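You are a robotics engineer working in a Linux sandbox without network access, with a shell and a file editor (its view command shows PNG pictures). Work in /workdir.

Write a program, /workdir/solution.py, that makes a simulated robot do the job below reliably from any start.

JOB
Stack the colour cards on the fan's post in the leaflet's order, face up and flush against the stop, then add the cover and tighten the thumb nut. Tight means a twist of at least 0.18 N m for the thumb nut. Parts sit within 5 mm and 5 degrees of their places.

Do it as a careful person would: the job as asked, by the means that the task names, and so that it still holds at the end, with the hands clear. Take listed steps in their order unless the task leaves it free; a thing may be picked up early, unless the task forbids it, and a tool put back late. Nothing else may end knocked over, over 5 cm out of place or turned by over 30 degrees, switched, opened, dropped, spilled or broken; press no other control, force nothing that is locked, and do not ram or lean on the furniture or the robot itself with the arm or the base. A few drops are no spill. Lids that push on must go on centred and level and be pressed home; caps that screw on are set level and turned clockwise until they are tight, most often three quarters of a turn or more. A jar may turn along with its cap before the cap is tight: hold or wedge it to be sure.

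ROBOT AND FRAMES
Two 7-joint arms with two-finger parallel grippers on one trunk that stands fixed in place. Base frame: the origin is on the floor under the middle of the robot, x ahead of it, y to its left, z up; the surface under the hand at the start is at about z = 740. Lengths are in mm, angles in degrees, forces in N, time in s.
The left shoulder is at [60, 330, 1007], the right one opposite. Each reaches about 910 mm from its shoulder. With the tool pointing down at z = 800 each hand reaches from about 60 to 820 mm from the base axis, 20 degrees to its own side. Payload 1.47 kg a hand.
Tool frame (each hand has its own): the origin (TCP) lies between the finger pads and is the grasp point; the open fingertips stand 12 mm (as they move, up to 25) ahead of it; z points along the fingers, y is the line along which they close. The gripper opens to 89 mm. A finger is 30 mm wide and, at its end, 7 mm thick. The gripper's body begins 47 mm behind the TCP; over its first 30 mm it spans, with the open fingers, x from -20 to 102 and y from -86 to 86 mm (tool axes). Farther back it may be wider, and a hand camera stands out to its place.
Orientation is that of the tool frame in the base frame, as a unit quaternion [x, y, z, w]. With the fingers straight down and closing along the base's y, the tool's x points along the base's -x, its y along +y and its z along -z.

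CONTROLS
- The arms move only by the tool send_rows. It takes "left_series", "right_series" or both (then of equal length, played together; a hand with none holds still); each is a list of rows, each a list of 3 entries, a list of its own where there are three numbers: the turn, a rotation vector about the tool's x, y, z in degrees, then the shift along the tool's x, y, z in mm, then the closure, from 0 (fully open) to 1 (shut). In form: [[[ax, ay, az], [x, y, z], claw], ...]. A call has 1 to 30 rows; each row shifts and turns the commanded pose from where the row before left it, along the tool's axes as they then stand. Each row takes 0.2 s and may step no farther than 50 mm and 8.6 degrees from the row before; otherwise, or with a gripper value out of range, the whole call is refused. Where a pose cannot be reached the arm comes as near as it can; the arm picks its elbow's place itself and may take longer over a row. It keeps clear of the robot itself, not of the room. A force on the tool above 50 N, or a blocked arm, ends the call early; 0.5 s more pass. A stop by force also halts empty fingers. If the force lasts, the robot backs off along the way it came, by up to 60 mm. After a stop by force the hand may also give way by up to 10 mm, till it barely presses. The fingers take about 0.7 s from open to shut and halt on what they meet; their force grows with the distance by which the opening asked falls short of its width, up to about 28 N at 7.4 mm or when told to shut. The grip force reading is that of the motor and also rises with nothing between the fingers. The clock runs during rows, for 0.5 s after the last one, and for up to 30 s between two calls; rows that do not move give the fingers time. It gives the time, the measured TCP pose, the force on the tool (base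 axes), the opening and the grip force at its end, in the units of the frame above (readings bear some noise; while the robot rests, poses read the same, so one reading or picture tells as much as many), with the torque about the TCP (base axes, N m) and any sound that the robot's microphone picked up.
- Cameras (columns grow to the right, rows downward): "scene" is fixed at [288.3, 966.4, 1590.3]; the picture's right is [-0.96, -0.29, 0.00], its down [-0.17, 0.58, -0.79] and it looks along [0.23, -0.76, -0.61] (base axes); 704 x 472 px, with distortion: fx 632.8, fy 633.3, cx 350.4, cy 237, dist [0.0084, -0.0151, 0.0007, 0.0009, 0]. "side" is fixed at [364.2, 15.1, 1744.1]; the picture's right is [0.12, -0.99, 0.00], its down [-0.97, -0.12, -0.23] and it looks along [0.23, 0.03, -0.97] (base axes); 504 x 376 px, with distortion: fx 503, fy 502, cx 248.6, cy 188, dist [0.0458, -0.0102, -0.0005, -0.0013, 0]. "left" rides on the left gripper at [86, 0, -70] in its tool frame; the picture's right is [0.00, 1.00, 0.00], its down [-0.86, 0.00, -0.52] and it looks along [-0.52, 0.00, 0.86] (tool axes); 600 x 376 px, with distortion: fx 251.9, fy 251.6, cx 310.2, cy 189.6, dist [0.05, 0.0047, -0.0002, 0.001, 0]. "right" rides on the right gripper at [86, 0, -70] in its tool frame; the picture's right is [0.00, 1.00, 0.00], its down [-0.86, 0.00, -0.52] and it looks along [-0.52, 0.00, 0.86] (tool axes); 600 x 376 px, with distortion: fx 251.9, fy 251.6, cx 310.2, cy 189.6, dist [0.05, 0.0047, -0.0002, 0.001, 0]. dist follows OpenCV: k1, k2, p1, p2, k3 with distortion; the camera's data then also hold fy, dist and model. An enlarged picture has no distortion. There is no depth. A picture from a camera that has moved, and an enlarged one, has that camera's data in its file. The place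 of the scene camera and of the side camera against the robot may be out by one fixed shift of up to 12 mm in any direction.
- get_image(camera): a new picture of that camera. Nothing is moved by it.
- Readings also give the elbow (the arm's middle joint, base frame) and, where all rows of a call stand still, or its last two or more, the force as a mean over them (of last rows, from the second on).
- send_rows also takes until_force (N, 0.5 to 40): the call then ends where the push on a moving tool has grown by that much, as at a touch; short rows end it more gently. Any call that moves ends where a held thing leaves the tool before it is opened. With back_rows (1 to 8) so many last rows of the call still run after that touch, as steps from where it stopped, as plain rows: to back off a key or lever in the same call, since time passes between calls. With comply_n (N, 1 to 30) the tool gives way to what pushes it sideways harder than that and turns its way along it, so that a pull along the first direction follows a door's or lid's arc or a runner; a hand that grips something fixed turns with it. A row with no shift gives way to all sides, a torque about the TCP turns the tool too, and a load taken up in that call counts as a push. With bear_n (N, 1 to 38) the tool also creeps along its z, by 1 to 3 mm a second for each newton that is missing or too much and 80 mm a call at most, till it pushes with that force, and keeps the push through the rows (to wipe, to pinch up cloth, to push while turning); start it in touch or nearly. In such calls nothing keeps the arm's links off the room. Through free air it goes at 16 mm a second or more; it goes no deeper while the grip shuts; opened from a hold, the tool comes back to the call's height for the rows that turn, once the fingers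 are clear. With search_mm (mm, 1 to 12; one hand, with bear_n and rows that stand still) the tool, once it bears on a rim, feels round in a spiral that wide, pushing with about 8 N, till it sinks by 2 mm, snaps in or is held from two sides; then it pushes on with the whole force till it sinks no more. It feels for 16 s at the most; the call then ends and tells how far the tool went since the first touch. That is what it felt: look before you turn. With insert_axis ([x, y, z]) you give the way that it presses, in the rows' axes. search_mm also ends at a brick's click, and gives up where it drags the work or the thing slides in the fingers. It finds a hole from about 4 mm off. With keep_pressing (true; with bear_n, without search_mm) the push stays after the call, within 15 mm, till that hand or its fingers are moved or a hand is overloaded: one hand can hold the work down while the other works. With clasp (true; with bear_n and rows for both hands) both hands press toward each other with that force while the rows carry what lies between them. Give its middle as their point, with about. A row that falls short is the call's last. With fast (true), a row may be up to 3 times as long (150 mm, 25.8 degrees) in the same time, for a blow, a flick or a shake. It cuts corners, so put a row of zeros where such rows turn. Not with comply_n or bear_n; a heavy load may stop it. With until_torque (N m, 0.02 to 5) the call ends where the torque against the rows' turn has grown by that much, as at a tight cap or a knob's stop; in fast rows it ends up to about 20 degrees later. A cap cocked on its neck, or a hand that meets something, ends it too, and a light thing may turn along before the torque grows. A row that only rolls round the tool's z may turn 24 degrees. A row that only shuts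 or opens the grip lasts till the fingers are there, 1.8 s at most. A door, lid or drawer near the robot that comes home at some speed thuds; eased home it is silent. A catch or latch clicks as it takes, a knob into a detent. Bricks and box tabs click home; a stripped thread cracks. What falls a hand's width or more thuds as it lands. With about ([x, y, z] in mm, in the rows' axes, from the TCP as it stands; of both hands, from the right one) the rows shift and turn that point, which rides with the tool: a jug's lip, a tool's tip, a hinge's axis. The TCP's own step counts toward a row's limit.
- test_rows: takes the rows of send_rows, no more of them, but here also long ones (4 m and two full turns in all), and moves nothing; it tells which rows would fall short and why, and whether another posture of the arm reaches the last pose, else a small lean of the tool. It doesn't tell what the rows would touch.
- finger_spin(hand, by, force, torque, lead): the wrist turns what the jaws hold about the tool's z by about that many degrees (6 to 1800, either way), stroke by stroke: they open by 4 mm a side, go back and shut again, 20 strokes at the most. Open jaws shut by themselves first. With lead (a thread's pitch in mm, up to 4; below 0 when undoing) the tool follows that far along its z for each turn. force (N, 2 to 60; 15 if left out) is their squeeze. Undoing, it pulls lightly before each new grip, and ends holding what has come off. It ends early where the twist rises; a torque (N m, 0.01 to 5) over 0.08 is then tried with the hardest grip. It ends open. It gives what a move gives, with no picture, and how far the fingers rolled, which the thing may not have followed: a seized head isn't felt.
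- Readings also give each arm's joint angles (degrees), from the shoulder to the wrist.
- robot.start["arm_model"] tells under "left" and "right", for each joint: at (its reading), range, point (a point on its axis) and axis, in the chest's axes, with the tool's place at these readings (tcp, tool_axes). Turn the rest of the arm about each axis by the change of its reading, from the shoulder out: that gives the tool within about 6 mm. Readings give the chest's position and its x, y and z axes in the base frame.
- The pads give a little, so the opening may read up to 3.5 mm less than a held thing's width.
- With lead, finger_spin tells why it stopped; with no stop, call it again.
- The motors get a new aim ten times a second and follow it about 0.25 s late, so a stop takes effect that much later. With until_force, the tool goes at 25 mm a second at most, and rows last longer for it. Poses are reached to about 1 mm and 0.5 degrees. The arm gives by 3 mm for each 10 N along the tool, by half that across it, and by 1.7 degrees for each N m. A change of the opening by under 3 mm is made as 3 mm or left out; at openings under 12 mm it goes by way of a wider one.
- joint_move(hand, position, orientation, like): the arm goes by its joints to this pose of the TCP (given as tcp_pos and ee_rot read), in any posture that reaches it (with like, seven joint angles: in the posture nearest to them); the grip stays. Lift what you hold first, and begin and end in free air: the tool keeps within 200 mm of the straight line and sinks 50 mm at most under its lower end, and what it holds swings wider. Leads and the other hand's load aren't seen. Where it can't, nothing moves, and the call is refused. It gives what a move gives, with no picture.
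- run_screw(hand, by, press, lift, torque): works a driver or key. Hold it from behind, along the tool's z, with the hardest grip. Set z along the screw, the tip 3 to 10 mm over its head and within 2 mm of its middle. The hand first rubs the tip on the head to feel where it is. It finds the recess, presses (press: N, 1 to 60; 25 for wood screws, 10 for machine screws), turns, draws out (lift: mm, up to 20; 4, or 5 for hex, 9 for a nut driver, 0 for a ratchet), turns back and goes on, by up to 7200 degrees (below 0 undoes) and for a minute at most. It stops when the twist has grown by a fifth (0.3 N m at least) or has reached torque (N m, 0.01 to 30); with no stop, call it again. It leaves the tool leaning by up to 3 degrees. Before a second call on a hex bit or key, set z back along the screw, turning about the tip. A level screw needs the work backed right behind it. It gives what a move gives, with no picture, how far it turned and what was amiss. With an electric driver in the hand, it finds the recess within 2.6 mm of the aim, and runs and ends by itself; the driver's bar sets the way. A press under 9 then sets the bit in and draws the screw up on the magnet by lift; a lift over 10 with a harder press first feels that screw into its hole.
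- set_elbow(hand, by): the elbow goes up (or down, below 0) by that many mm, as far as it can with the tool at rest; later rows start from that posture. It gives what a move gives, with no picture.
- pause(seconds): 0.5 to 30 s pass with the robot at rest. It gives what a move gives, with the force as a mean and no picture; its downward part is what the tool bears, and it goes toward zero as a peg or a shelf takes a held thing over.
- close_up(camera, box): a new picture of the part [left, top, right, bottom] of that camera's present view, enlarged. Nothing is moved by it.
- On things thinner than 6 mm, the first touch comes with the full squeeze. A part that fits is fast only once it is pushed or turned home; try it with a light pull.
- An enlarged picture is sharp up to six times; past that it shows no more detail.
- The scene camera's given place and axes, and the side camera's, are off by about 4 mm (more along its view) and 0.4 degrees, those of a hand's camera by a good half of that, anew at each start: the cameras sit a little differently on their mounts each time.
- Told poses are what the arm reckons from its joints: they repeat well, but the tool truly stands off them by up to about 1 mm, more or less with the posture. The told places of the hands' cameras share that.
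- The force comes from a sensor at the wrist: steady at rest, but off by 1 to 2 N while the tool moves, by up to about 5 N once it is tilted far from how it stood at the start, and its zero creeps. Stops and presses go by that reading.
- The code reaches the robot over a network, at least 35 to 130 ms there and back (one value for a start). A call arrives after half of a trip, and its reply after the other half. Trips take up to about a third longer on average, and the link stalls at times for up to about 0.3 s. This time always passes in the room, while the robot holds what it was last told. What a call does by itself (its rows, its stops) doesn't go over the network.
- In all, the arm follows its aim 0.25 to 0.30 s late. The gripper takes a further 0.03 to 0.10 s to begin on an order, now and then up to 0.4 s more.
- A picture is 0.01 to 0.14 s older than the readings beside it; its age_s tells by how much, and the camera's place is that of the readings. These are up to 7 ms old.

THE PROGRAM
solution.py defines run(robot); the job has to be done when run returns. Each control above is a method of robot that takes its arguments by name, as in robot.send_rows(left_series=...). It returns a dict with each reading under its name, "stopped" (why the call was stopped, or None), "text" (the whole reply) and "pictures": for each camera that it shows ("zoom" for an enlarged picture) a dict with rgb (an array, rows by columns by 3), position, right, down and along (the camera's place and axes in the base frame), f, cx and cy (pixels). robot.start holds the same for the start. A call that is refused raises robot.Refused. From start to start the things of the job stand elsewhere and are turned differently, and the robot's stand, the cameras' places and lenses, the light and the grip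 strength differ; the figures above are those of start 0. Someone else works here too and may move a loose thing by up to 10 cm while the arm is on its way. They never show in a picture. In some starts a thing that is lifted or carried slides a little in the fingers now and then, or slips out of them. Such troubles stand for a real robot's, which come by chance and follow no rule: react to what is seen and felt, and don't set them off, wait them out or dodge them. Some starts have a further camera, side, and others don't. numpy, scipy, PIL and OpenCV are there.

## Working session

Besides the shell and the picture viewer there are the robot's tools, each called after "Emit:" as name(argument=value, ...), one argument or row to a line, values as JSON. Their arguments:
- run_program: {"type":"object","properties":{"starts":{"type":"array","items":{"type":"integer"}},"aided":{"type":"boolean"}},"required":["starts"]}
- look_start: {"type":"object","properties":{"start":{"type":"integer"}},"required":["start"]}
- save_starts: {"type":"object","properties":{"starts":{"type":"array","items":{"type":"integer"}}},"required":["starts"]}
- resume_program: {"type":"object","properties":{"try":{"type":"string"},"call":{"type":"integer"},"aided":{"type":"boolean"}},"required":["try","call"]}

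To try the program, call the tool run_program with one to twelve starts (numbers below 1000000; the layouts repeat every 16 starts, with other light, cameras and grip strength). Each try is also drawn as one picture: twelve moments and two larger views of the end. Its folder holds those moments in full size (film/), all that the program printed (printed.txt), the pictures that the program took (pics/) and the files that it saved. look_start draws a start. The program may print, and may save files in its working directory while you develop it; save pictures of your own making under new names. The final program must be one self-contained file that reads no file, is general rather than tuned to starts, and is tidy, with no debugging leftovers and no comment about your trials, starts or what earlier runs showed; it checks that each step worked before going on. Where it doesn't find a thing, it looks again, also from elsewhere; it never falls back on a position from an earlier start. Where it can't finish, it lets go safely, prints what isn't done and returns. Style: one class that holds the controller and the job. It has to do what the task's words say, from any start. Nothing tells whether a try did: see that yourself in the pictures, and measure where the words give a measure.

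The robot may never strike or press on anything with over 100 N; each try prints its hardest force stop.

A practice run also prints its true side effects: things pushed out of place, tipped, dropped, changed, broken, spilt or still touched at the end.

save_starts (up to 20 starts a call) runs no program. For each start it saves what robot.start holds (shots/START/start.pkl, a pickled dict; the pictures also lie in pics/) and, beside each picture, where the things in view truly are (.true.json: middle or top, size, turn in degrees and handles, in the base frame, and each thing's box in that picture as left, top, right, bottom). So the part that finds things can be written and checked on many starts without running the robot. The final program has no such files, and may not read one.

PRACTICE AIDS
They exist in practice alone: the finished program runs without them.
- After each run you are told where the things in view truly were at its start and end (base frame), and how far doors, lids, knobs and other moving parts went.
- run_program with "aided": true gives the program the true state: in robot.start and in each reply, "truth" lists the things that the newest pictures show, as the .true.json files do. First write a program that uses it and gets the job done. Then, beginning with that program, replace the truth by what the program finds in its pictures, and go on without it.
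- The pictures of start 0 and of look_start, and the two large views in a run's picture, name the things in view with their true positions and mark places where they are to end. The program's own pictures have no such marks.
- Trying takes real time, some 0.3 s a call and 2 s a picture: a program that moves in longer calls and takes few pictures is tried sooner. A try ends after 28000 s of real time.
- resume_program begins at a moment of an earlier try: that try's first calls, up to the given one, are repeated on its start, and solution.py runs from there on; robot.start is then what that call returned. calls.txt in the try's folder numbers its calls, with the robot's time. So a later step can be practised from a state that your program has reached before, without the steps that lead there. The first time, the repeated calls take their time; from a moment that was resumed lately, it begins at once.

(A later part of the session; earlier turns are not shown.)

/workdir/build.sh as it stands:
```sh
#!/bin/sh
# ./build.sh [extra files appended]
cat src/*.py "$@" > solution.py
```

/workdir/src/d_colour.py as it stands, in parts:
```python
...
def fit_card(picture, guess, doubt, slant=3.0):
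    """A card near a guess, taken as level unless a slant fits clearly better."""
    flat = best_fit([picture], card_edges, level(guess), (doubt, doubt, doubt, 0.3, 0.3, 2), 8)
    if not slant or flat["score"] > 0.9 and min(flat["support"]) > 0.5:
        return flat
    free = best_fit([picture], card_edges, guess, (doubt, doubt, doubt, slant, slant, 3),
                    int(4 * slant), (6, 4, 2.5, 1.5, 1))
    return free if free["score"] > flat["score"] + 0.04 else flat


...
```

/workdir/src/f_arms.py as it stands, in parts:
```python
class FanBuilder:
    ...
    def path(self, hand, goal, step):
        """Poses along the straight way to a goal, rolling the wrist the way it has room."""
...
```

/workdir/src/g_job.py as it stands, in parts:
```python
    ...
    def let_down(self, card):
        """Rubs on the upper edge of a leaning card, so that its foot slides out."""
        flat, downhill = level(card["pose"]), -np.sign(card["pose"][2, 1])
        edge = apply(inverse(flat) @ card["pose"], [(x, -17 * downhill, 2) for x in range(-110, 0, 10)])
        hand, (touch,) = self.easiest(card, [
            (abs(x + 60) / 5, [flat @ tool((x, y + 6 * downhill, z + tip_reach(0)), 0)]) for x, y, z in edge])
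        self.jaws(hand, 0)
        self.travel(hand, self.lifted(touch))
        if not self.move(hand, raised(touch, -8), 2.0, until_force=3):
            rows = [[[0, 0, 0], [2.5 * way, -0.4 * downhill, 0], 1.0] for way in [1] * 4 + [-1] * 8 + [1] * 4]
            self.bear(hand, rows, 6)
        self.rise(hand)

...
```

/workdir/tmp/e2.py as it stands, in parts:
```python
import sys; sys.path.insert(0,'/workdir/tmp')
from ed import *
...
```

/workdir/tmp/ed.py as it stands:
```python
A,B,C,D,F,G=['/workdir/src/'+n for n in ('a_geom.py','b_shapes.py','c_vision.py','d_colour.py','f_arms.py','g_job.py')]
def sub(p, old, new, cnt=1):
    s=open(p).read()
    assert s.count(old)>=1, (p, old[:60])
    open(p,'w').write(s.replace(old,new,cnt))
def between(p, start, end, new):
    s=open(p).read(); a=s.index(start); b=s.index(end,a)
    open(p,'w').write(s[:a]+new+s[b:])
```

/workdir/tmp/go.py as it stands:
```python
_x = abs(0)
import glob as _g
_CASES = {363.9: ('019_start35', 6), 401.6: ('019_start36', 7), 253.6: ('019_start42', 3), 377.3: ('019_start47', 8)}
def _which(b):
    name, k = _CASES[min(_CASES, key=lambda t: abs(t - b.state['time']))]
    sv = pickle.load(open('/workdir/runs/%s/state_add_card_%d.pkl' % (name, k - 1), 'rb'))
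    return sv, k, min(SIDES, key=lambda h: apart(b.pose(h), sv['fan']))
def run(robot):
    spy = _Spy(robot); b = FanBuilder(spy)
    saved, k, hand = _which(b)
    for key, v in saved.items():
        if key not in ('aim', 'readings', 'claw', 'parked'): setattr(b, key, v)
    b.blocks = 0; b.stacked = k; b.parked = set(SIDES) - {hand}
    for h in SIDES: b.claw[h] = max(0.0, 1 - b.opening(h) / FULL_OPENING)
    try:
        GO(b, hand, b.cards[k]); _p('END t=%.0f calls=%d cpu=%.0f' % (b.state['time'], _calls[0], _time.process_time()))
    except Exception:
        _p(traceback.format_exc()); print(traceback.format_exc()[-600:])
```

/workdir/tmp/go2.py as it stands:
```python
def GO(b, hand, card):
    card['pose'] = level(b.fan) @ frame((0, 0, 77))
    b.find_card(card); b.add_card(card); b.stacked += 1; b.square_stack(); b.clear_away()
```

```bash
cd /workdir; grep -v "^ *#\|best_fit\|stray_cards" runs/025_start36/out.txt | cut -c1-170 | head -48; python3 - <<'E'
import sys; sys.path.insert(0,'/workdir/tmp')
from ed import *
sub(D,'flat["score"] > 0.9 and min(flat["support"]) > 0.5','flat["score"] > 0.93 and min(flat["support"]) > 0.7')
E
./build.sh dev/debug.py tmp/go.py tmp/go2.py
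```

```text
find_card [card<628.5 79.8 837.3 h89.7 t0.0>] t=402
 spot_card[pic [628.21  69.81] card<583.9 -17.0 747.4 h91.4 t58.6>] -> True TRUE grey [591.0, -67.0, 774.0] y-88.0 t61
 .fit_card -> fit<588.3 -9.9 749.0 h91.9 t56.3> s0.88 [1.   0.71 0.27 1.  ] v1.00
find_card -> None TRUE grey [591.0, -67.0, 774.0] y-88.0 t61
add_card [card<588.3 -9.9 749.0 h91.9 t56.3>] t=423
 choose_grip[card<588.3 -9.9 749.0 h91.9 t56.3> []] -> [right 78 <-78.0 0.0 15.7 h0.0 t180.0>]
 make_room [card<588.3 -9.9 749.0 h91.9 t56.3>] t=423
   .fit_card -> fit<588.4 -9.9 750.4 h91.9 t56.6> s0.85 [0.96 0.71 0.22 1.  ] v1.00
  sight_card[right card<588.4 -9.9 750.4 h91.9 t56.6>] -> True TRUE grey [591.0, -67.0, 774.0] y-88.0 t61
  let_down [card<588.4 -9.9 750.4 h91.9 t56.6>] t=424
   easiest -> [right [<592.4 -78.7 794.7 h91.9 t180.0>]]
   ! 432.2 right at <592.4 -78.4 810.9 h91.8 t179.8> aim <592.4 -78.8 792.7 h91.9 t180.0> op 0.0 F [-0.1, 0.3, 0.4] stopped in row 23 (right hand): the force on the tool 
   ! 437.3 right at <586.1 -79.5 848.7 h91.6 t179.8> aim <588.3 -80.9 852.3 h91.6 t179.4> op 0.0 F [0.1, 0.3, 0.7]  [] J [17.6, 28.8, 9.1, 98.5, -5.4, 53.1, -62.7]
  let_down -> None
  find_card [card<588.4 -9.9 750.4 h91.9 t56.6>] t=440
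   spot_card[pic [590.39 -19.75] card<569.1 -7.6 753.6 h102.7 t0.0>] -> True TRUE grey [583.0, -64.0, 761.0] y-77.0 t8
   .fit_card -> fit<569.4 -7.2 754.9 h103.2 t4.6> s0.98 [0.99 1.   0.91 1.  ] v1.00
  find_card -> None TRUE grey [583.0, -64.0, 761.0] y-77.0 t8
 make_room -> None
 choose_grip[card<569.4 -7.2 754.9 h103.2 t4.6> []] -> [right 78 <-87.1 0.0 19.2 h0.0 t158.0>]
  .fit_card -> fit<569.1 -6.6 756.2 h103.3 t5.0> s0.98 [0.97 1.   0.91 1.  ] v1.00
 sight_card[right card<569.1 -6.6 756.2 h103.3 t5.0>] -> True TRUE grey [583.0, -64.0, 761.0] y-77.0 t8
 choose_grip[card<569.1 -6.6 756.2 h103.3 t5.0> []] -> [right 78 <-90.1 0.0 19.4 h0.0 t150.0>]
  .fit_card -> fit<568.9 -6.7 756.0 h103.3 t6.2> s0.98 [1.   1.   0.82 1.  ] v1.00
 sight_card[right card<568.9 -6.7 756.0 h103.3 t6.2>] -> True TRUE grey [583.0, -64.0, 761.0] y-77.0 t8
  .fit_card -> fit<568.8 -6.6 756.2 h103.4 t7.2> s0.99 [0.99 1.   1.   1.  ] v1.00
 sight_card[right card<568.8 -6.6 756.2 h103.4 t7.2>] -> True TRUE grey [583.0, -64.0, 761.0] y-77.0 t8
  ! 469.6 right at <586.7 -93.2 785.3 h106.4 t153.1> aim <587.3 -93.4 781.2 h106.8 t153.0> op 47.9 F [-0.4, 0.2, 0.7] stopped in row 7 (right hand): the force on the tool
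 take_card[right card<568.8 -6.6 756.2 h103.4 t7.2> <-90.1 0.0 19.4 h0.0 t150.0>] -> <66.1 0.1 65.6 h-0.1 t149.9>
 thread [right <66.1 0.1 65.6 h-0.1 t149.9>] t=472
  card_in_hand[right <66.1 0.1 65.6 h-0.1 t149.9>] -> <66.2 0.2 65.4 h0.3 t150.0>
  sight_post[right] -> True fan<630.1 79.5 760.3 h89.7 t0.0> TRUE back [631.0, 21.0, 779.0] y-90.0 t0
  card_in_hand[right <66.2 0.2 65.4 h0.3 t150.0>] -> <66.2 -0.1 65.6 h0.2 t149.9>
 thread -> True
  .fit_card -> fit<629.8 79.3 790.3 h91.2 t0.0> s0.86 [0.79 1.   1.   0.83] v1.00
 lies_on_stack[right card<629.8 79.3 790.3 h91.2 t0.0>] -> True TRUE grey [632.0, 21.0, 791.0] y-89.0 t0
add_card -> None
@@ add_card calls=47
square_stack [] t=483
 pinch[-50 -0.5 43] -> 43.8
 pinch[-124 3.5 44] -> 47.6
square_stack -> None
@@ square_stack calls=63
END t=517 calls=65 cpu=30
```

Emit:
resume_program(
  try="019_start47",
  call=293,
  aided=true,
)

```text
start 47: the program ran to its end; ended at 491 s after 66 calls; force stops 0; side effects: none; picture: runs/026_start47/film.png
truly, at the start (base frame, mm): blue colour card middle [604.0, -155.0, 763.0], turned -90.0 degrees; teal colour card middle [676.0, 295.0, 763.0], turned -90.0 degrees; green colour card middle [748.0, -155.0, 763.0], turned -90.0 degrees; yellow colour card middle [532.0, 295.0, 763.0], turned -90.0 degrees; orange colour card middle [748.0, 295.0, 763.0], turned -90.0 degrees; red colour card middle [676.0, -155.0, 763.0], turned -90.0 degrees; pink colour card middle [604.0, 295.0, 763.0], turned -90.0 degrees; grey colour card middle [532.0, -155.0, 763.0], turned -90.0 degrees; fan cover middle [735.0, 70.0, 763.0], turned -90.0 degrees; thumb nut middle [524.0, 14.0, 759.0], turned -102.0 degrees; fan back middle [630.0, 70.0, 779.0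], turned -90.0 degrees; colour fan board middle [640.0, 70.0, 750.0], turned -90.0 degrees
truly, at the end (base frame, mm): blue colour card middle [630.0, 70.0, 763.0], turned -90.0 degrees; teal colour card middle [630.0, 70.0, 767.0], turned -90.0 degrees; green colour card middle [630.0, 70.0, 771.0], turned -90.0 degrees; yellow colour card middle [630.0, 70.0, 775.0], turned -90.0 degrees; orange colour card middle [630.0, 70.0, 778.0], turned -90.0 degrees; red colour card middle [630.0, 70.0, 782.0], turned -90.0 degrees; pink colour card middle [630.0, 70.0, 786.0], turned -90.0 degrees; grey colour card middle [630.0, 70.0, 790.0], turned -90.0 degrees; fan cover middle [630.0, 70.0, 794.0], turned -90.0 degrees; thumb nut middle [524.0, 14.0, 759.0], turned -102.0 degrees; grey t-shirt middle [602.0, 598.0, 781.0], its own corners (two of the hem, then the upper outer ends) [[734.0, 597.0, 743.0], [587.0, 574.0, 742.0], [699.0, 703.0, 741.0], [687.0, 532.0, 741.0]], the middle of its top edge [473.0, 623.0, 747.0], 13% lying open
```

Emit:
resume_program(
  try="019_start42",
  call=173,
  aided=true,
)

```text
start 42: the program ran to its end; ended at 547 s after 142 calls; force stops 0; side effects: none; picture: runs/027_start42/film.png
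truly, at the start (base frame, mm): blue colour card middle [504.0, -305.0, 763.0], turned -90.0 degrees; teal colour card middle [576.0, 145.0, 763.0], turned -90.0 degrees; green colour card middle [648.0, -305.0, 763.0], turned -90.0 degrees; yellow colour card middle [432.0, 145.0, 763.0], turned -90.0 degrees; orange colour card middle [648.0, 145.0, 763.0], turned -90.0 degrees; red colour card middle [576.0, -305.0, 763.0], turned -90.0 degrees; pink colour card middle [504.0, 145.0, 763.0], turned -90.0 degrees; grey colour card middle [432.0, -305.0, 763.0], turned -90.0 degrees; fan cover middle [635.0, -80.0, 763.0], turned -90.0 degrees; thumb nut middle [425.0, -124.0, 759.0], turned 19.0 degrees; fan back middle [530.0, -80.0, 779.0], turned -90.0 degrees; colour fan board middle [540.0, -80.0, 750.0], turned -90.0 degrees
truly, at the end (base frame, mm): blue colour card middle [531.0, -79.0, 763.0], turned -89.0 degrees; teal colour card middle [530.0, -79.0, 767.0], turned -90.0 degrees; green colour card middle [530.0, -79.0, 771.0], turned -90.0 degrees; yellow colour card middle [530.0, -79.0, 775.0], turned -90.0 degrees; orange colour card middle [648.0, 145.0, 763.0], turned -90.0 degrees; red colour card middle [576.0, -305.0, 763.0], turned -90.0 degrees; pink colour card middle [505.0, 162.0, 763.0], turned -94.0 degrees; grey colour card middle [432.0, -305.0, 763.0], turned -90.0 degrees; fan cover middle [635.0, -80.0, 763.0], turned -90.0 degrees; thumb nut middle [425.0, -124.0, 759.0], turned 19.0 degrees; grey t-shirt middle [502.0, 448.0, 781.0], its own corners (two of the hem, then the upper outer ends) [[634.0, 447.0, 743.0], [487.0, 424.0, 742.0], [599.0, 553.0, 741.0], [588.0, 382.0, 741.0]], the middle of its top edge [373.0,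 473.0, 747.0], 13% lying open; fan back middle [531.0, -79.0, 779.0], turned -90.0 degrees; colour fan board middle [540.0, -80.0, 750.0], turned -90.0 degrees
```

```bash
cd /workdir; grep -v "^ *#\|best_fit\|stray_cards\|fit_card" runs/027_start42/out.txt | cut -c1-170 | head -70; grep -v "^ *#\|best_fit\|stray_cards\|fit_card" runs/026_start47/out.txt | cut -c1-170 | head -24
```

```text
find_card [card<529.8 -19.4 837.7 h90.0 t0.0>] t=254
 spot_card[pic [529.81 -29.37] card<497.0 15.1 765.5 h91.7 t39.1>] -> True TRUE yellow [499.0, -45.0, 766.0] y-89.0 t40
find_card -> None TRUE yellow [499.0, -45.0, 766.0] y-89.0 t40
add_card [card<497.3 15.6 765.6 h91.5 t39.5>] t=271
 choose_grip[card<497.3 15.6 765.6 h91.5 t39.5> []] -> [right 65 <-65.0 0.0 15.7 h0.0 t180.0>]
 make_room [card<497.3 15.6 765.6 h91.5 t39.5>] t=271
  sight_card[right card<497.2 15.5 765.7 h91.5 t39.6>] -> True TRUE yellow [499.0, -45.0, 766.0] y-89.0 t40
  let_down [card<497.2 15.5 765.7 h91.5 t39.6>] t=272
   easiest -> [right [<504.6 -44.3 803.1 h91.5 t180.0>]]
   ! 282.1 right at <505.5 -44.3 801.5 h91.5 t179.9> aim <504.6 -44.3 795.1 h91.5 t180.0> op 0.0 F [-0.6, -0.3, 1.1] stopped in row 28 (right hand): the force on the tool
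  let_down -> None
  find_card [card<497.2 15.5 765.7 h91.5 t39.6>] t=289
   spot_card[pic [498.74   5.51] card<496.8 16.5 769.0 h92.9 t35.9>] -> True TRUE yellow [499.0, -44.0, 765.0] y-87.0 t36
  find_card -> None TRUE yellow [499.0, -44.0, 765.0] y-87.0 t36
 make_room -> None
 choose_grip[card<494.8 16.4 766.1 h93.0 t35.8> []] -> [right 65 <-65.0 0.0 15.7 h0.0 t180.0>]
 make_room [card<494.8 16.4 766.1 h93.0 t35.8>] t=318
  sight_card[right card<494.4 16.5 765.5 h93.0 t35.9>] -> True TRUE yellow [499.0, -44.0, 765.0] y-87.0 t36
  let_down [card<494.4 16.5 765.5 h93.0 t35.9>] t=320
   easiest -> [right [<504.7 -53.0 801.9 h93.0 t180.0>]]
   ! 328.7 right at <504.9 -53.1 799.5 h93.3 t180.0> aim <504.7 -53.0 793.9 h93.0 t180.0> op 0.0 F [-0.4, -0.5, 0.7] stopped in row 29 (right hand): the force on the tool
  let_down -> None
  find_card [card<494.4 16.5 765.5 h93.0 t35.9>] t=336
   spot_card[pic [497.55   6.62] card<493.7 15.6 768.6 h94.5 t34.0>] -> True TRUE yellow [498.0, -44.0, 765.0] y-85.0 t34
  find_card -> None TRUE yellow [498.0, -44.0, 765.0] y-85.0 t34
 make_room -> None
 choose_grip[card<490.2 16.9 765.5 h94.9 t33.8> []] -> [right 65 <-65.0 0.0 15.7 h0.0 t180.0>]
 make_room [card<490.2 16.9 765.5 h94.9 t33.8>] t=364
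  sight_card[right card<492.0 16.0 764.9 h94.8 t33.8>] -> True TRUE yellow [498.0, -44.0, 765.0] y-85.0 t34
  let_down [card<492.0 16.0 764.9 h94.8 t33.8>] t=365
   easiest -> [right [<503.1 -33.2 800.9 h94.8 t180.0>]]
   ! 373.7 right at <502.8 -33.2 798.8 h94.8 t180.0> aim <503.1 -33.2 792.9 h94.8 t180.0> op 0.0 F [-0.7, -0.7, 0.5] stopped in row 29 (right hand): the force on the tool
  let_down -> None
  find_card [card<492.0 16.0 764.9 h94.8 t33.8>] t=381
   spot_card[pic [496.94   6.25] card<492.4 16.2 769.2 h95.0 t33.1>] -> True TRUE yellow [497.0, -44.0, 765.0] y-85.0 t33
  find_card -> None TRUE yellow [497.0, -44.0, 765.0] y-85.0 t33
 make_room -> None
 choose_grip[card<489.7 16.3 764.9 h95.3 t32.7> []] -> [right 65 <-65.0 0.0 15.7 h0.0 t180.0>]
 make_room [card<489.7 16.3 764.9 h95.3 t32.7>] t=407
  sight_card[right card<490.4 16.2 764.6 h95.3 t32.5>] -> True TRUE yellow [497.0, -44.0, 765.0] y-85.0 t33
  let_down [card<490.4 16.2 764.6 h95.3 t32.5>] t=408
   easiest -> [right [<505.0 -62.8 800.0 h95.3 t180.0>]]
   ! 416.8 right at <504.6 -62.2 798.0 h95.3 t179.9> aim <505.0 -62.8 793.9 h95.3 t180.0> op 0.0 F [-0.3, -0.7, 0.5] stopped in row 30 (right hand): the force on the tool
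  let_down -> None
  find_card [card<490.4 16.2 764.6 h95.3 t32.5>] t=422
   spot_card[pic [495.95   6.49] card<490.6 15.7 764.5 h92.4 t15.9>] -> True TRUE yellow [492.0, -45.0, 760.0] y-88.0 t16
  find_card -> None TRUE yellow [492.0, -45.0, 760.0] y-88.0 t16
 make_room -> None
 choose_grip[card<488.7 15.4 760.8 h92.5 t15.3> []] -> [right 52 <-64.1 0.0 19.4 h0.0 t150.0>]
 make_room [card<488.7 15.4 760.8 h92.5 t15.3>] t=449
  sight_card[right card<488.7 15.7 760.5 h92.4 t15.4>] -> True TRUE yellow [492.0, -45.0, 760.0] y-88.0 t16
  shove [card<488.7 15.7 760.5 h92.4 t15.4>] t=450
   easiest -> [right [<474.4 -143.0 779.3 h-177.6 t180.0> <474.1 -134.5 779.3 h-177.6 t180.0> <473.7 -125.9 779.3 h-177.6 t180.0> <473.3 -117.3 779.3 h-177.6 t180.0> <473
  shove -> None
  find_card [card<488.7 15.7 760.5 h92.4 t15.4>] t=465
   spot_card[pic [491.23   5.77] card<482.0 62.2 753.1 h90.5 t10.9>] -> True TRUE yellow [483.0, 4.0, 758.0] y-90.0 t13
  find_card -> None TRUE yellow [483.0, 4.0, 758.0] y-90.0 t13
 make_room -> None
 choose_grip[card<483.4 62.7 756.3 h90.4 t10.5> []] -> [left 40 <-40.0 0.0 15.7 h0.0 t180.0>]
 sight_card[left card<483.9 63.3 758.8 h90.4 t11.2>] -> True TRUE yellow [483.0, 4.0, 758.0] y-90.0 t13
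 sight_card[left card<483.6 63.6 759.0 h90.4 t12.8>] -> True TRUE yellow [483.0, 4.0, 758.0] y-90.0 t13
  ! 495.8 left at <479.6 23.1 781.1 h90.2 t167.9> aim <480.4 23.6 774.3 h90.4 t167.2> op 47.5 F [0.0, -0.1, -0.1] stopped in row 6 (left hand): the force on the tool chan
 take_card[left card<483.6 63.6 759.0 h90.4 t12.8> <-40.0 0.0 15.7 h0.0 t180.0>] -> <40.4 0.1 22.6 h-0.2 t179.3>
 thread [left <40.4 0.1 22.6 h-0.2 t179.3>] t=499
  card_in_hand[left <40.4 0.1 22.6 h-0.2 t179.3>] -> <40.2 0.5 22.6 h-0.3 t179.4>
  sight_post[left] -> True fan<531.6 -19.7 760.7 h90.0 t0.0> TRUE back [531.0, -79.0, 779.0] y-90.0 t0
  card_in_hand[left <40.2 0.5 22.6 h-0.3 t179.4>] -> <40.0 0.2 23.2 h-0.2 t179.4>
 thread -> True
 lies_on_stack[left card<532.1 -19.7 775.4 h91.5 t0.1>] -> True TRUE yellow [533.0, -80.0, 775.0] y-89.0 t0
add_card -> None
find_card [card<629.9 128.9 838.0 h89.6 t0.0>] t=377
 spot_card[pic [629.5  118.91] card<688.0 121.7 764.4 h89.9 t14.5>] -> True TRUE cover [690.0, 59.0, 759.0] y-90.0 t15
find_card -> None TRUE cover [690.0, 59.0, 759.0] y-90.0 t15
add_card [card<688.8 120.5 761.4 h89.8 t14.7>] t=392
 choose_grip[card<688.8 120.5 761.4 h89.8 t14.7> []] -> [left 52 <-64.1 0.0 19.4 h0.0 t150.0>]
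 make_room [card<688.8 120.5 761.4 h89.8 t14.7>] t=392
  sight_card[left card<688.9 120.6 761.6 h89.8 t14.6>] -> True TRUE cover [690.0, 59.0, 759.0] y-90.0 t15
  shove [card<688.9 120.6 761.6 h89.8 t14.6>] t=393
   easiest -> [left [<689.1 158.6 785.7 h-0.2 t180.0> <689.1 145.7 785.7 h-0.2 t180.0> <689.0 132.9 785.7 h-0.2 t180.0> <688.9 120.0 785.7 h-0.2 t180.0> <688.9 107.2 785.
  shove -> None
  find_card [card<688.9 120.6 761.6 h89.8 t14.6>] t=408
   spot_card[pic [688.71 110.56] card<683.1 47.4 760.6 h92.5 t10.8>] -> True TRUE cover [687.0, -15.0, 759.0] y-87.0 t13
  find_card -> None TRUE cover [687.0, -15.0, 759.0] y-87.0 t13
 make_room -> None
 choose_grip[card<682.9 45.3 761.2 h92.6 t12.3> []] -> [right 78 <-87.1 0.0 19.2 h0.0 t158.0>]
 sight_card[right card<683.1 44.3 760.5 h92.7 t11.2>] -> True TRUE cover [687.0, -15.0, 759.0] y-87.0 t13
 sight_card[right card<683.8 44.2 759.2 h92.6 t11.8>] -> True TRUE cover [687.0, -15.0, 759.0] y-87.0 t13
  ! 442.8 right at <682.5 -44.4 784.6 h97.1 t154.2> aim <683.8 -43.2 776.8 h97.3 t154.5> op 47.5 F [1.2, -0.4, 1.1] stopped in row 6 (right hand): the force on the tool c
 take_card[right card<683.8 44.2 759.2 h92.6 t11.8> <-87.1 0.0 19.2 h0.0 t158.0>] -> <70.3 0.2 58.7 h-0.2 t157.7>
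 thread [right <70.3 0.2 58.7 h-0.2 t157.7>] t=445
  card_in_hand[right <70.3 0.2 58.7 h-0.2 t157.7>] -> <70.9 1.5 59.1 h1.3 t157.2>
  sight_post[right] -> True fan<629.6 128.7 761.0 h89.6 t0.0> TRUE back [630.0, 70.0, 779.0] y-90.0 t0
  card_in_hand[right <70.9 1.5 59.1 h1.3 t157.2>] -> <71.0 1.3 59.7 h1.4 t157.1>
 thread -> True
```

```bash
cd /workdir; python3 - <<'E'
import sys; sys.path.insert(0,'/workdir/tmp')
from ed import *
sub(G,'(x, -17 * downhill, 2)','(x, -14 * downhill, 2)')
sub(G,'-0.4 * downhill','-0.6 * downhill')
E
./build.sh dev/debug.py dev/fault.py; python3 -c "import solution"
```

```text
(no output)
```

Emit:
run_program(
  starts=[48,49,50,51,52,53,56,57,60,61,62,63],
  aided=true,
)

```text
start 48: the program ran to its end; ended at 703 s after 411 calls; force stops 0; side effects: none; picture: runs/028_start48/film.png
truly, at the start (base frame, mm): blue colour card middle [554.0, -205.0, 763.0], turned -90.0 degrees; teal colour card middle [626.0, 245.0, 763.0], turned -90.0 degrees; green colour card middle [698.0, -205.0, 763.0], turned -90.0 degrees; yellow colour card middle [482.0, 245.0, 763.0], turned -90.0 degrees; orange colour card middle [698.0, 245.0, 763.0], turned -90.0 degrees; red colour card middle [626.0, -205.0, 763.0], turned -90.0 degrees; pink colour card middle [554.0, 245.0, 763.0], turned -90.0 degrees; grey colour card middle [482.0, -205.0, 763.0], turned -90.0 degrees; fan cover middle [685.0, 20.0, 763.0], turned -90.0 degrees; thumb nut middle [512.0, 49.0, 759.0], turned -96.0 degrees; grey t-shirt middle [552.0, 548.0, 781.0], its own corners (two of the hem, then the upper outer ends) [[684.0, 547.0, 743.0], [537.0, 524.0, 742.0], [649.0, 653.0, 741.0], [637.0, 482.0, 741.0]], the middle of its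 top edge [423.0, 573.0, 747.0], 13% lying open; fan back middle [580.0, 20.0, 779.0], turned -90.0 degrees; colour fan board middle [590.0, 20.0, 750.0], turned -90.0 degrees
truly, at the end (base frame, mm): blue colour card middle [580.0, 20.0, 763.0], turned -89.0 degrees; teal colour card middle [580.0, 20.0, 767.0], turned -89.0 degrees; green colour card middle [580.0, 20.0, 771.0], turned -89.0 degrees; yellow colour card middle [581.0, 20.0, 775.0], turned -89.0 degrees; orange colour card middle [581.0, 20.0, 779.0], turned -89.0 degrees; red colour card middle [580.0, 20.0, 783.0], turned -89.0 degrees; pink colour card middle [581.0, 20.0, 787.0], turned -89.0 degrees; grey colour card middle [581.0, 20.0, 791.0], turned -89.0 degrees; fan cover middle [581.0, 20.0, 795.0], turned -89.0 degrees; thumb nut middle [580.0, 80.0, 804.0], turned -127.0 degrees; grey t-shirt middle [552.0, 548.0, 781.0], its own corners (two of the hem, then the upper outer ends) [[684.0, 547.0, 743.0], [537.0, 524.0, 742.0], [649.0, 653.0, 741.0], [637.0, 482.0, 741.0]], the middle of its top edge [423.0, 573.0, 747.0], 13% lying open; fan back middle [580.0, 20.0, 779.0], turned -90.0 degrees

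start 49: the program ran to its end; ended at 934 s after 502 calls; force stops 0; side effects: none; picture: runs/028_start49/film.png
truly, at the start (base frame, mm): blue colour card middle [504.0, -305.0, 763.0], turned -90.0 degrees; teal colour card middle [576.0, 145.0, 763.0], turned -90.0 degrees; green colour card middle [648.0, -305.0, 763.0], turned -90.0 degrees; yellow colour card middle [432.0, 145.0, 763.0], turned -90.0 degrees; orange colour card middle [648.0, 145.0, 763.0], turned -90.0 degrees; red colour card middle [576.0, -305.0, 763.0], turned -90.0 degrees; pink colour card middle [504.0, 145.0, 763.0], turned -90.0 degrees; grey colour card middle [432.0, -305.0, 763.0], turned -90.0 degrees; fan cover middle [635.0, -80.0, 763.0], turned -90.0 degrees; thumb nut middle [451.0, -187.0, 759.0], turned -114.0 degrees; fan back middle [530.0, -80.0, 779.0], turned -90.0 degrees; colour fan board middle [540.0, -80.0, 750.0], turned -90.0 degrees; grey t-shirt middle [502.0, 448.0, 781.0], its own corners (two of the hem, then the upper outer ends) [[634.0, 447.0, 743.0], [487.0, 424.0, 742.0], [599.0, 553.0, 741.0], [588.0, 382.0, 741.0]], the middle of its top edge [373.0, 473.0, 747.0], 13% lying open
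truly, at the end (base frame, mm): blue colour card middle [542.0, -80.0, 763.0], turned -79.0 degrees; teal colour card middle [542.0, -79.0, 767.0], turned -79.0 degrees; green colour card middle [542.0, -79.0, 771.0], turned -79.0 degrees; yellow colour card middle [544.0, -79.0, 775.0], turned -78.0 degrees; orange colour card middle [547.0, -78.0, 779.0], turned -75.0 degrees; red colour card middle [548.0, -78.0, 783.0], turned -74.0 degrees; pink colour card middle [552.0, -77.0, 787.0], turned -70.0 degrees; grey colour card middle [555.0, -76.0, 791.0], turned -66.0 degrees; fan cover middle [553.0, -76.0, 795.0], turned -68.0 degrees; thumb nut middle [531.0, -20.0, 804.0], turned 83.0 degrees; grey t-shirt middle [502.0, 448.0, 781.0], its own corners (two of the hem, then the upper outer ends) [[634.0, 447.0, 743.0], [487.0, 424.0, 742.0], [599.0, 553.0, 741.0], [588.0, 382.0, 741.0]], the middle of its top edge [373.0, 473.0, 747.0], 13% lying open; fan back middle [531.0, -80.0, 779.0], turned -90.0 degrees; colour fan board middle [540.0, -80.0, 750.0], turned -90.0 degrees

start 50: the program ran to its end; ended at 976 s after 514 calls; force stops 0; side effects: none; picture: runs/028_start50/film.png
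truly, at the start (base frame, mm): blue colour card middle [604.0, -155.0, 763.0], turned -90.0 degrees; teal colour card middle [676.0, 295.0, 763.0], turned -90.0 degrees; green colour card middle [748.0, -155.0, 763.0], turned -90.0 degrees; yellow colour card middle [532.0, 295.0, 763.0], turned -90.0 degrees; orange colour card middle [748.0, 295.0, 763.0], turned -90.0 degrees; red colour card middle [676.0, -155.0, 763.0], turned -90.0 degrees; pink colour card middle [604.0, 295.0, 763.0], turned -90.0 degrees; grey colour card middle [532.0, -155.0, 763.0], turned -90.0 degrees; fan cover middle [735.0, 70.0, 763.0], turned -90.0 degrees; thumb nut middle [499.0, 86.0, 759.0], turned 139.0 degrees; fan back middle [630.0, 70.0, 779.0], turned -90.0 degrees; colour fan board middle [640.0, 70.0, 750.0], turned -90.0 degrees
truly, at the end (base frame, mm): blue colour card middle [631.0, 70.0, 763.0], turned -89.0 degrees; teal colour card middle [631.0, 70.0, 767.0], turned -89.0 degrees; green colour card middle [632.0, 70.0, 771.0], turned -89.0 degrees; yellow colour card middle [631.0, 70.0, 775.0], turned -89.0 degrees; orange colour card middle [632.0, 70.0, 779.0], turned -89.0 degrees; red colour card middle [632.0, 70.0, 783.0], turned -89.0 degrees; pink colour card middle [631.0, 70.0, 787.0], turned -88.0 degrees; grey colour card middle [631.0, 70.0, 791.0], turned -88.0 degrees; fan cover middle [632.0, 70.0, 795.0], turned -89.0 degrees; thumb nut middle [630.0, 130.0, 804.0], turned -105.0 degrees; grey t-shirt middle [602.0, 598.0, 781.0], its own corners (two of the hem, then the upper outer ends) [[734.0, 597.0, 743.0], [587.0, 574.0, 742.0], [699.0, 703.0, 741.0], [687.0, 532.0, 741.0]], the middle of its top edge [473.0, 623.0, 747.0],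 13% lying open

start 51: the program ran to its end; ended at 870 s after 484 calls; force stops 0; side effects: none; picture: runs/028_start51/film.png
truly, at the start (base frame, mm): blue colour card middle [504.0, -205.0, 763.0], turned -90.0 degrees; teal colour card middle [576.0, 245.0, 763.0], turned -90.0 degrees; green colour card middle [648.0, -205.0, 763.0], turned -90.0 degrees; yellow colour card middle [432.0, 245.0, 763.0], turned -90.0 degrees; orange colour card middle [648.0, 245.0, 763.0], turned -90.0 degrees; red colour card middle [576.0, -205.0, 763.0], turned -90.0 degrees; pink colour card middle [504.0, 245.0, 763.0], turned -90.0 degrees; grey colour card middle [432.0, -205.0, 763.0], turned -90.0 degrees; fan cover middle [635.0, 20.0, 763.0], turned -90.0 degrees; thumb nut middle [379.0, -25.0, 750.0], turned -32.0 degrees; fan back middle [530.0, 20.0, 779.0], turned -90.0 degrees; colour fan board middle [540.0, 20.0, 750.0], turned -90.0 degrees; grey t-shirt middle [503.0, 548.0, 781.0], its own corners (two of the hem, then the upper outer ends) [[634.0, 547.0, 743.0], [487.0, 524.0, 742.0], [600.0, 652.0, 741.0], [588.0, 481.0, 741.0]], the middle of its top edge [373.0, 573.0, 747.0], 13% lying open
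truly, at the end (base frame, mm): blue colour card middle [531.0, 20.0, 763.0], turned -89.0 degrees; teal colour card middle [531.0, 21.0, 767.0], turned -89.0 degrees; green colour card middle [531.0, 20.0, 771.0], turned -89.0 degrees; yellow colour card middle [531.0, 20.0, 775.0], turned -89.0 degrees; orange colour card middle [531.0, 20.0, 779.0], turned -89.0 degrees; red colour card middle [531.0, 21.0, 783.0], turned -89.0 degrees; pink colour card middle [531.0, 20.0, 787.0], turned -89.0 degrees; grey colour card middle [531.0, 21.0, 791.0], turned -89.0 degrees; fan cover middle [531.0, 20.0, 795.0], turned -89.0 degrees; thumb nut middle [530.0, 80.0, 804.0], turned 106.0 degrees; grey t-shirt middle [503.0, 548.0, 781.0], its own corners (two of the hem, then the upper outer ends) [[634.0, 547.0, 743.0], [487.0, 524.0, 742.0], [600.0, 652.0, 741.0], [588.0, 481.0, 741.0]], the middle of its top edge [373.0, 573.0, 747.0], 13% lying open; fan back middle [530.0, 20.0, 779.0], turned -90.0 degrees; colour fan board middle [540.0, 20.0, 750.0], turned -90.0 degrees

start 52: the program ran to its end; ended at 741 s after 415 calls; force stops 0; side effects: none; picture: runs/028_start52/film.png
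truly, at the start (base frame, mm): blue colour card middle [604.0, -205.0, 763.0], turned -90.0 degrees; teal colour card middle [676.0, 245.0, 763.0], turned -90.0 degrees; green colour card middle [748.0, -205.0, 763.0], turned -90.0 degrees; yellow colour card middle [532.0, 245.0, 763.0], turned -90.0 degrees; orange colour card middle [748.0, 245.0, 763.0], turned -90.0 degrees; red colour card middle [676.0, -205.0, 763.0], turned -90.0 degrees; pink colour card middle [604.0, 245.0, 763.0], turned -90.0 degrees; grey colour card middle [532.0, -205.0, 763.0], turned -90.0 degrees; fan cover middle [735.0, 20.0, 763.0], turned -90.0 degrees; thumb nut middle [564.0, -77.0, 759.0], turned 54.0 degrees; fan back middle [630.0, 20.0, 779.0], turned -90.0 degrees; colour fan board middle [640.0, 20.0, 750.0], turned -90.0 degrees
truly, at the end (base frame, mm): blue colour card middle [630.0, 20.0, 763.0], turned -90.0 degrees; teal colour card middle [630.0, 20.0, 767.0], turned -89.0 degrees; green colour card middle [630.0, 20.0, 771.0], turned -89.0 degrees; yellow colour card middle [630.0, 20.0, 775.0], turned -89.0 degrees; orange colour card middle [630.0, 20.0, 779.0], turned -89.0 degrees; red colour card middle [630.0, 20.0, 783.0], turned -89.0 degrees; pink colour card middle [630.0, 20.0, 787.0], turned -90.0 degrees; grey colour card middle [630.0, 20.0, 791.0], turned -89.0 degrees; fan cover middle [630.0, 20.0, 795.0], turned -90.0 degrees; thumb nut middle [630.0, 80.0, 804.0], turned 18.0 degrees; grey t-shirt middle [602.0, 548.0, 781.0], its own corners (two of the hem, then the upper outer ends) [[734.0, 547.0, 743.0], [587.0, 524.0, 742.0], [699.0, 653.0, 741.0], [687.0, 482.0, 741.0]], the middle of its top edge [473.0, 573.0, 747.0], 13%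 lying open

start 53: the program ran to its end; ended at 855 s after 466 calls; force stops 0; side effects: none; picture: runs/028_start53/film.png
truly, at the start (base frame, mm): blue colour card middle [604.0, -105.0, 763.0], turned -90.0 degrees; teal colour card middle [676.0, 345.0, 763.0], turned -90.0 degrees; green colour card middle [748.0, -105.0, 763.0], turned -90.0 degrees; yellow colour card middle [532.0, 345.0, 763.0], turned -90.0 degrees; orange colour card middle [748.0, 345.0, 763.0], turned -90.0 degrees; red colour card middle [676.0, -105.0, 763.0], turned -90.0 degrees; pink colour card middle [604.0, 345.0, 763.0], turned -90.0 degrees; grey colour card middle [532.0, -105.0, 763.0], turned -90.0 degrees; fan cover middle [735.0, 120.0, 763.0], turned -90.0 degrees; thumb nut middle [496.0, 60.0, 759.0], turned 10.0 degrees; fan back middle [630.0, 120.0, 779.0], turned -90.0 degrees; colour fan board middle [640.0, 120.0, 750.0], turned -90.0 degrees; grey t-shirt middle [602.0, 648.0, 781.0], its own corners (two of the hem, then the upper outer ends) [[734.0, 647.0, 743.0], [587.0, 624.0, 742.0], [699.0, 753.0, 741.0], [687.0, 582.0, 741.0]], the middle of its top edge [473.0, 673.0, 747.0], 13% lying open
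truly, at the end (base frame, mm): blue colour card middle [631.0, 120.0, 763.0], turned -89.0 degrees; teal colour card middle [630.0, 120.0, 767.0], turned -89.0 degrees; green colour card middle [630.0, 120.0, 771.0], turned -89.0 degrees; yellow colour card middle [630.0, 120.0, 775.0], turned -89.0 degrees; orange colour card middle [631.0, 120.0, 779.0], turned -89.0 degrees; red colour card middle [631.0, 120.0, 783.0], turned -89.0 degrees; pink colour card middle [631.0, 120.0, 787.0], turned -89.0 degrees; grey colour card middle [631.0, 120.0, 791.0], turned -89.0 degrees; fan cover middle [631.0, 120.0, 795.0], turned -89.0 degrees; thumb nut middle [630.0, 180.0, 804.0], turned 34.0 degrees; grey t-shirt middle [602.0, 648.0, 781.0], its own corners (two of the hem, then the upper outer ends) [[734.0, 647.0, 743.0], [587.0, 624.0, 742.0], [699.0, 753.0, 741.0], [687.0, 582.0, 741.0]], the middle of its top edge [473.0, 673.0, 747.0], 13% lying open

start 56: the program ran to its end; ended at 737 s after 413 calls; force stops 0; side effects: none; picture: runs/028_start56/film.png
truly, at the start (base frame, mm): blue colour card middle [604.0, -205.0, 763.0], turned -90.0 degrees; teal colour card middle [676.0, 245.0, 763.0], turned -90.0 degrees; green colour card middle [748.0, -205.0, 763.0], turned -90.0 degrees; yellow colour card middle [532.0, 245.0, 763.0], turned -90.0 degrees; orange colour card middle [748.0, 245.0, 763.0], turned -90.0 degrees; red colour card middle [676.0, -205.0, 763.0], turned -90.0 degrees; pink colour card middle [604.0, 245.0, 763.0], turned -90.0 degrees; grey colour card middle [532.0, -205.0, 763.0], turned -90.0 degrees; fan cover middle [735.0, 20.0, 763.0], turned -90.0 degrees; thumb nut middle [512.0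, -80.0, 759.0], turned 89.0 degrees; grey t-shirt middle [602.0, 548.0, 781.0], its own corners (two of the hem, then the upper outer ends) [[734.0, 547.0, 743.0], [587.0, 524.0, 742.0], [699.0, 653.0, 741.0], [687.0, 482.0, 741.0]], the middle of its top edge [473.0, 573.0, 747.0], 13% lying open; fan back middle [630.0, 20.0, 779.0], turned -90.0 degrees
truly, at the end (base frame, mm): blue colour card middle [631.0, 21.0, 763.0], turned -90.0 degrees; teal colour card middle [631.0, 21.0, 767.0], turned -90.0 degrees; green colour card middle [630.0, 21.0, 771.0], turned -90.0 degrees; yellow colour card middle [631.0, 21.0, 775.0], turned -90.0 degrees; orange colour card middle [630.0, 21.0, 779.0], turned -90.0 degrees; red colour card middle [630.0, 21.0, 783.0], turned -90.0 degrees; pink colour card middle [631.0, 21.0, 787.0], turned -90.0 degrees; grey colour card middle [631.0, 21.0, 791.0], turned -90.0 degrees; fan cover middle [631.0, 21.0, 795.0], turned -90.0 degrees; thumb nut middle [630.0, 80.0, 804.0], turned 47.0 degrees; grey t-shirt middle [602.0, 548.0, 781.0], its own corners (two of the hem, then the upper outer ends) [[734.0, 547.0, 743.0], [587.0, 524.0, 742.0], [699.0, 653.0, 741.0], [687.0, 482.0, 741.0]], the middle of its top edge [473.0, 573.0, 747.0], 13% lying open

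start 57: the program ran to its end; ended at 825 s after 450 calls; force stops 0; side effects: none; picture: runs/028_start57/film.png
truly, at the start (base frame, mm): blue colour card middle [554.0, -205.0, 763.0], turned -90.0 degrees; teal colour card middle [626.0, 245.0, 763.0], turned -90.0 degrees; green colour card middle [698.0, -205.0, 763.0], turned -90.0 degrees; yellow colour card middle [482.0, 245.0, 763.0], turned -90.0 degrees; orange colour card middle [698.0, 245.0, 763.0], turned -90.0 degrees; red colour card middle [626.0, -205.0, 763.0], turned -90.0 degrees; pink colour card middle [554.0, 245.0, 763.0], turned -90.0 degrees; grey colour card middle [482.0, -205.0, 763.0], turned -90.0 degrees; fan cover middle [685.0, 20.0, 763.0], turned -90.0 degrees; thumb nut middle [455.0, 39.0, 759.0], turned 159.0 degrees; fan back middle [580.0, 20.0, 779.0], turned -90.0 degrees; colour fan board middle [590.0, 20.0, 750.0], turned -90.0 degrees; grey t-shirt middle [552.0, 548.0, 781.0], its own corners (two of the hem, then the upper outer ends) [[684.0, 547.0, 743.0], [537.0, 524.0, 742.0], [649.0, 653.0, 741.0], [637.0, 482.0, 741.0]], the middle of its top edge [423.0, 573.0, 747.0], 13% lying open
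truly, at the end (base frame, mm): blue colour card middle [579.0, 19.0, 763.0], turned -90.0 degrees; teal colour card middle [579.0, 19.0, 767.0], turned -90.0 degrees; green colour card middle [579.0, 19.0, 771.0], turned -90.0 degrees; yellow colour card middle [579.0, 19.0, 775.0], turned -90.0 degrees; orange colour card middle [579.0, 20.0, 779.0], turned -90.0 degrees; red colour card middle [579.0, 20.0, 783.0], turned -90.0 degrees; pink colour card middle [579.0, 19.0, 787.0], turned -90.0 degrees; grey colour card middle [579.0, 19.0, 791.0], turned -90.0 degrees; fan cover middle [579.0, 19.0, 795.0], turned -90.0 degrees; thumb nut middle [579.0, 80.0, 804.0], turned 118.0 degrees; grey t-shirt middle [552.0, 548.0, 781.0], its own corners (two of the hem, then the upper outer ends) [[684.0, 547.0, 743.0], [537.0, 524.0, 742.0], [649.0, 653.0, 741.0], [637.0, 482.0, 741.0]], the middle of its top edge [423.0, 573.0, 747.0], 13% lying open; fan back middle [580.0, 20.0, 779.0], turned -90.0 degrees

start 60: the program ran to its end; ended at 861 s after 464 calls; force stops 0; side effects: none; picture: runs/028_start60/film.png
truly, at the start (base frame, mm): blue colour card middle [504.0, -205.0, 763.0], turned -90.0 degrees; teal colour card middle [576.0, 245.0, 763.0], turned -90.0 degrees; green colour card middle [648.0, -205.0, 763.0], turned -90.0 degrees; yellow colour card middle [432.0, 245.0, 763.0], turned -90.0 degrees; orange colour card middle [648.0, 245.0, 763.0], turned -90.0 degrees; red colour card middle [576.0, -205.0, 763.0], turned -90.0 degrees; pink colour card middle [504.0, 245.0, 763.0], turned -90.0 degrees; grey colour card middle [432.0, -205.0, 763.0], turned -90.0 degrees; fan cover middle [635.0, 20.0, 763.0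], turned -90.0 degrees; thumb nut middle [393.0, -20.0, 759.0], turned 128.0 degrees; fan back middle [530.0, 20.0, 779.0], turned -90.0 degrees; colour fan board middle [540.0, 20.0, 750.0], turned -90.0 degrees
truly, at the end (base frame, mm): blue colour card middle [530.0, 20.0, 763.0], turned -90.0 degrees; teal colour card middle [530.0, 20.0, 767.0], turned -90.0 degrees; green colour card middle [530.0, 21.0, 771.0], turned -90.0 degrees; yellow colour card middle [530.0, 21.0, 775.0], turned -90.0 degrees; orange colour card middle [530.0, 21.0, 779.0], turned -90.0 degrees; red colour card middle [530.0, 20.0, 783.0], turned -90.0 degrees; pink colour card middle [530.0, 20.0, 787.0], turned -90.0 degrees; grey colour card middle [530.0, 21.0, 791.0], turned -90.0 degrees; fan cover middle [531.0, 21.0, 795.0], turned -89.0 degrees; thumb nut middle [530.0, 80.0, 804.0], turned -66.0 degrees; grey t-shirt middle [502.0, 548.0, 781.0], its own corners (two of the hem, then the upper outer ends) [[634.0, 547.0, 743.0], [487.0, 524.0, 742.0], [599.0, 653.0, 741.0], [587.0, 482.0, 741.0]], the middle of its top edge [373.0, 573.0, 747.0], 13% lying open; fan back middle [531.0, 20.0, 779.0], turned -90.0 degrees; colour fan board middle [540.0, 20.0, 750.0], turned -90.0 degrees

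start 61: the program ran to its end; ended at 838 s after 452 calls; force stops 0; side effects: none; picture: runs/028_start61/film.png
truly, at the start (base frame, mm): blue colour card middle [554.0, -205.0, 763.0], turned -90.0 degrees; teal colour card middle [626.0, 245.0, 763.0], turned -90.0 degrees; green colour card middle [698.0, -205.0, 763.0], turned -90.0 degrees; yellow colour card middle [482.0, 245.0, 763.0], turned -90.0 degrees; orange colour card middle [698.0, 245.0, 763.0], turned -90.0 degrees; red colour card middle [626.0, -205.0, 763.0], turned -90.0 degrees; pink colour card middle [554.0, 245.0, 763.0], turned -90.0 degrees; grey colour card middle [482.0, -205.0, 763.0], turned -90.0 degrees; fan cover middle [685.0, 20.0, 763.0], turned -90.0 degrees; thumb nut middle [504.0, -94.0, 759.0], turned 93.0 degrees; fan back middle [580.0, 20.0, 779.0], turned -90.0 degrees; colour fan board middle [590.0, 20.0, 750.0], turned -90.0 degrees
truly, at the end (base frame, mm): blue colour card middle [580.0, 20.0, 763.0], turned -90.0 degrees; teal colour card middle [580.0, 20.0, 767.0], turned -90.0 degrees; green colour card middle [580.0, 20.0, 771.0], turned -90.0 degrees; yellow colour card middle [580.0, 20.0, 775.0], turned -90.0 degrees; orange colour card middle [581.0, 20.0, 779.0], turned -90.0 degrees; red colour card middle [580.0, 20.0, 783.0], turned -90.0 degrees; pink colour card middle [580.0, 20.0, 787.0], turned -90.0 degrees; grey colour card middle [580.0, 20.0, 791.0], turned -90.0 degrees; fan cover middle [580.0, 20.0, 795.0], turned -90.0 degrees; thumb nut middle [580.0, 80.0, 804.0], turned 65.0 degrees; grey t-shirt middle [552.0, 548.0, 781.0], its own corners (two of the hem, then the upper outer ends) [[684.0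, 547.0, 743.0], [537.0, 524.0, 742.0], [649.0, 653.0, 741.0], [637.0, 482.0, 741.0]], the middle of its top edge [423.0, 573.0, 747.0], 13% lying open; fan back middle [580.0, 20.0, 779.0], turned -90.0 degrees

start 62: the program ran to its end; ended at 1177 s after 591 calls; force stops 0; side effects: none; picture: runs/028_start62/film.png
truly, at the start (base frame, mm): blue colour card middle [604.0, -205.0, 763.0], turned -90.0 degrees; teal colour card middle [676.0, 245.0, 763.0], turned -90.0 degrees; green colour card middle [748.0, -205.0, 763.0], turned -90.0 degrees; yellow colour card middle [532.0, 245.0, 763.0], turned -90.0 degrees; orange colour card middle [748.0, 245.0, 763.0], turned -90.0 degrees; red colour card middle [676.0, -205.0, 763.0], turned -90.0 degrees; pink colour card middle [604.0, 245.0, 763.0], turned -90.0 degrees; grey colour card middle [532.0, -205.0, 763.0], turned -90.0 degrees; fan cover middle [735.0, 20.0, 763.0], turned -90.0 degrees; thumb nut middle [477.0, -13.0, 752.0], turned -100.0 degrees; grey t-shirt middle [602.0, 548.0, 781.0], its own corners (two of the hem, then the upper outer ends) [[734.0, 547.0, 743.0], [587.0, 524.0, 742.0], [699.0, 653.0, 741.0], [687.0, 482.0, 741.0]], the middle of its top edge [473.0, 573.0, 747.0], 13% lying open; fan back middle [630.0, 20.0, 779.0], turned -90.0 degrees; colour fan board middle [640.0, 20.0, 750.0], turned -90.0 degrees
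truly, at the end (base frame, mm): blue colour card middle [630.0, 20.0, 763.0], turned -90.0 degrees; teal colour card middle [630.0, 20.0, 767.0], turned -90.0 degrees; green colour card middle [630.0, 20.0, 771.0], turned -90.0 degrees; yellow colour card middle [630.0, 20.0, 775.0], turned -90.0 degrees; orange colour card middle [630.0, 21.0, 779.0], turned -90.0 degrees; red colour card middle [630.0, 20.0, 783.0], turned -90.0 degrees; pink colour card middle [630.0, 21.0, 787.0], turned -90.0 degrees; grey colour card middle [630.0, 20.0, 791.0], turned -90.0 degrees; fan cover middle [630.0, 20.0, 795.0], turned -90.0 degrees; thumb nut middle [630.0, 80.0, 804.0], turned -59.0 degrees; grey t-shirt middle [602.0, 548.0, 781.0], its own corners (two of the hem, then the upper outer ends) [[734.0, 547.0, 743.0], [587.0, 524.0, 742.0], [699.0, 653.0, 741.0], [687.0, 482.0, 741.0]], the middle of its top edge [473.0, 573.0, 747.0], 13% lying open

start 63: the program ran to its end; ended at 785 s after 435 calls; force stops 0; side effects: none; picture: runs/028_start63/film.png
truly, at the start (base frame, mm): blue colour card middle [604.0, -155.0, 763.0], turned -90.0 degrees; teal colour card middle [676.0, 295.0, 763.0], turned -90.0 degrees; green colour card middle [748.0, -155.0, 763.0], turned -90.0 degrees; yellow colour card middle [532.0, 295.0, 763.0], turned -90.0 degrees; orange colour card middle [748.0, 295.0, 763.0], turned -90.0 degrees; red colour card middle [676.0, -155.0, 763.0], turned -90.0 degrees; pink colour card middle [604.0, 295.0, 763.0], turned -90.0 degrees; grey colour card middle [532.0, -155.0, 763.0], turned -90.0 degrees; fan cover middle [735.0, 70.0, 763.0], turned -90.0 degrees; thumb nut middle [524.0, 14.0, 759.0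], turned -102.0 degrees; fan back middle [630.0, 70.0, 779.0], turned -90.0 degrees; colour fan board middle [640.0, 70.0, 750.0], turned -90.0 degrees
truly, at the end (base frame, mm): blue colour card middle [630.0, 69.0, 763.0], turned -89.0 degrees; teal colour card middle [630.0, 69.0, 767.0], turned -90.0 degrees; green colour card middle [630.0, 69.0, 771.0], turned -90.0 degrees; yellow colour card middle [630.0, 69.0, 775.0], turned -90.0 degrees; orange colour card middle [630.0, 69.0, 779.0], turned -90.0 degrees; red colour card middle [630.0, 69.0, 783.0], turned -90.0 degrees; pink colour card middle [630.0, 69.0, 787.0], turned -89.0 degrees; grey colour card middle [630.0, 69.0, 791.0], turned -89.0 degrees; fan cover middle [630.0, 69.0, 795.0], turned -89.0 degrees; thumb nut middle [630.0, 130.0, 804.0], turned -139.0 degrees; grey t-shirt middle [602.0, 598.0, 781.0], its own corners (two of the hem, then the upper outer ends) [[734.0, 597.0, 743.0], [587.0, 574.0, 742.0], [699.0, 703.0, 741.0], [687.0, 532.0, 741.0]], the middle of its top edge [473.0, 623.0, 747.0], 13% lying open
```

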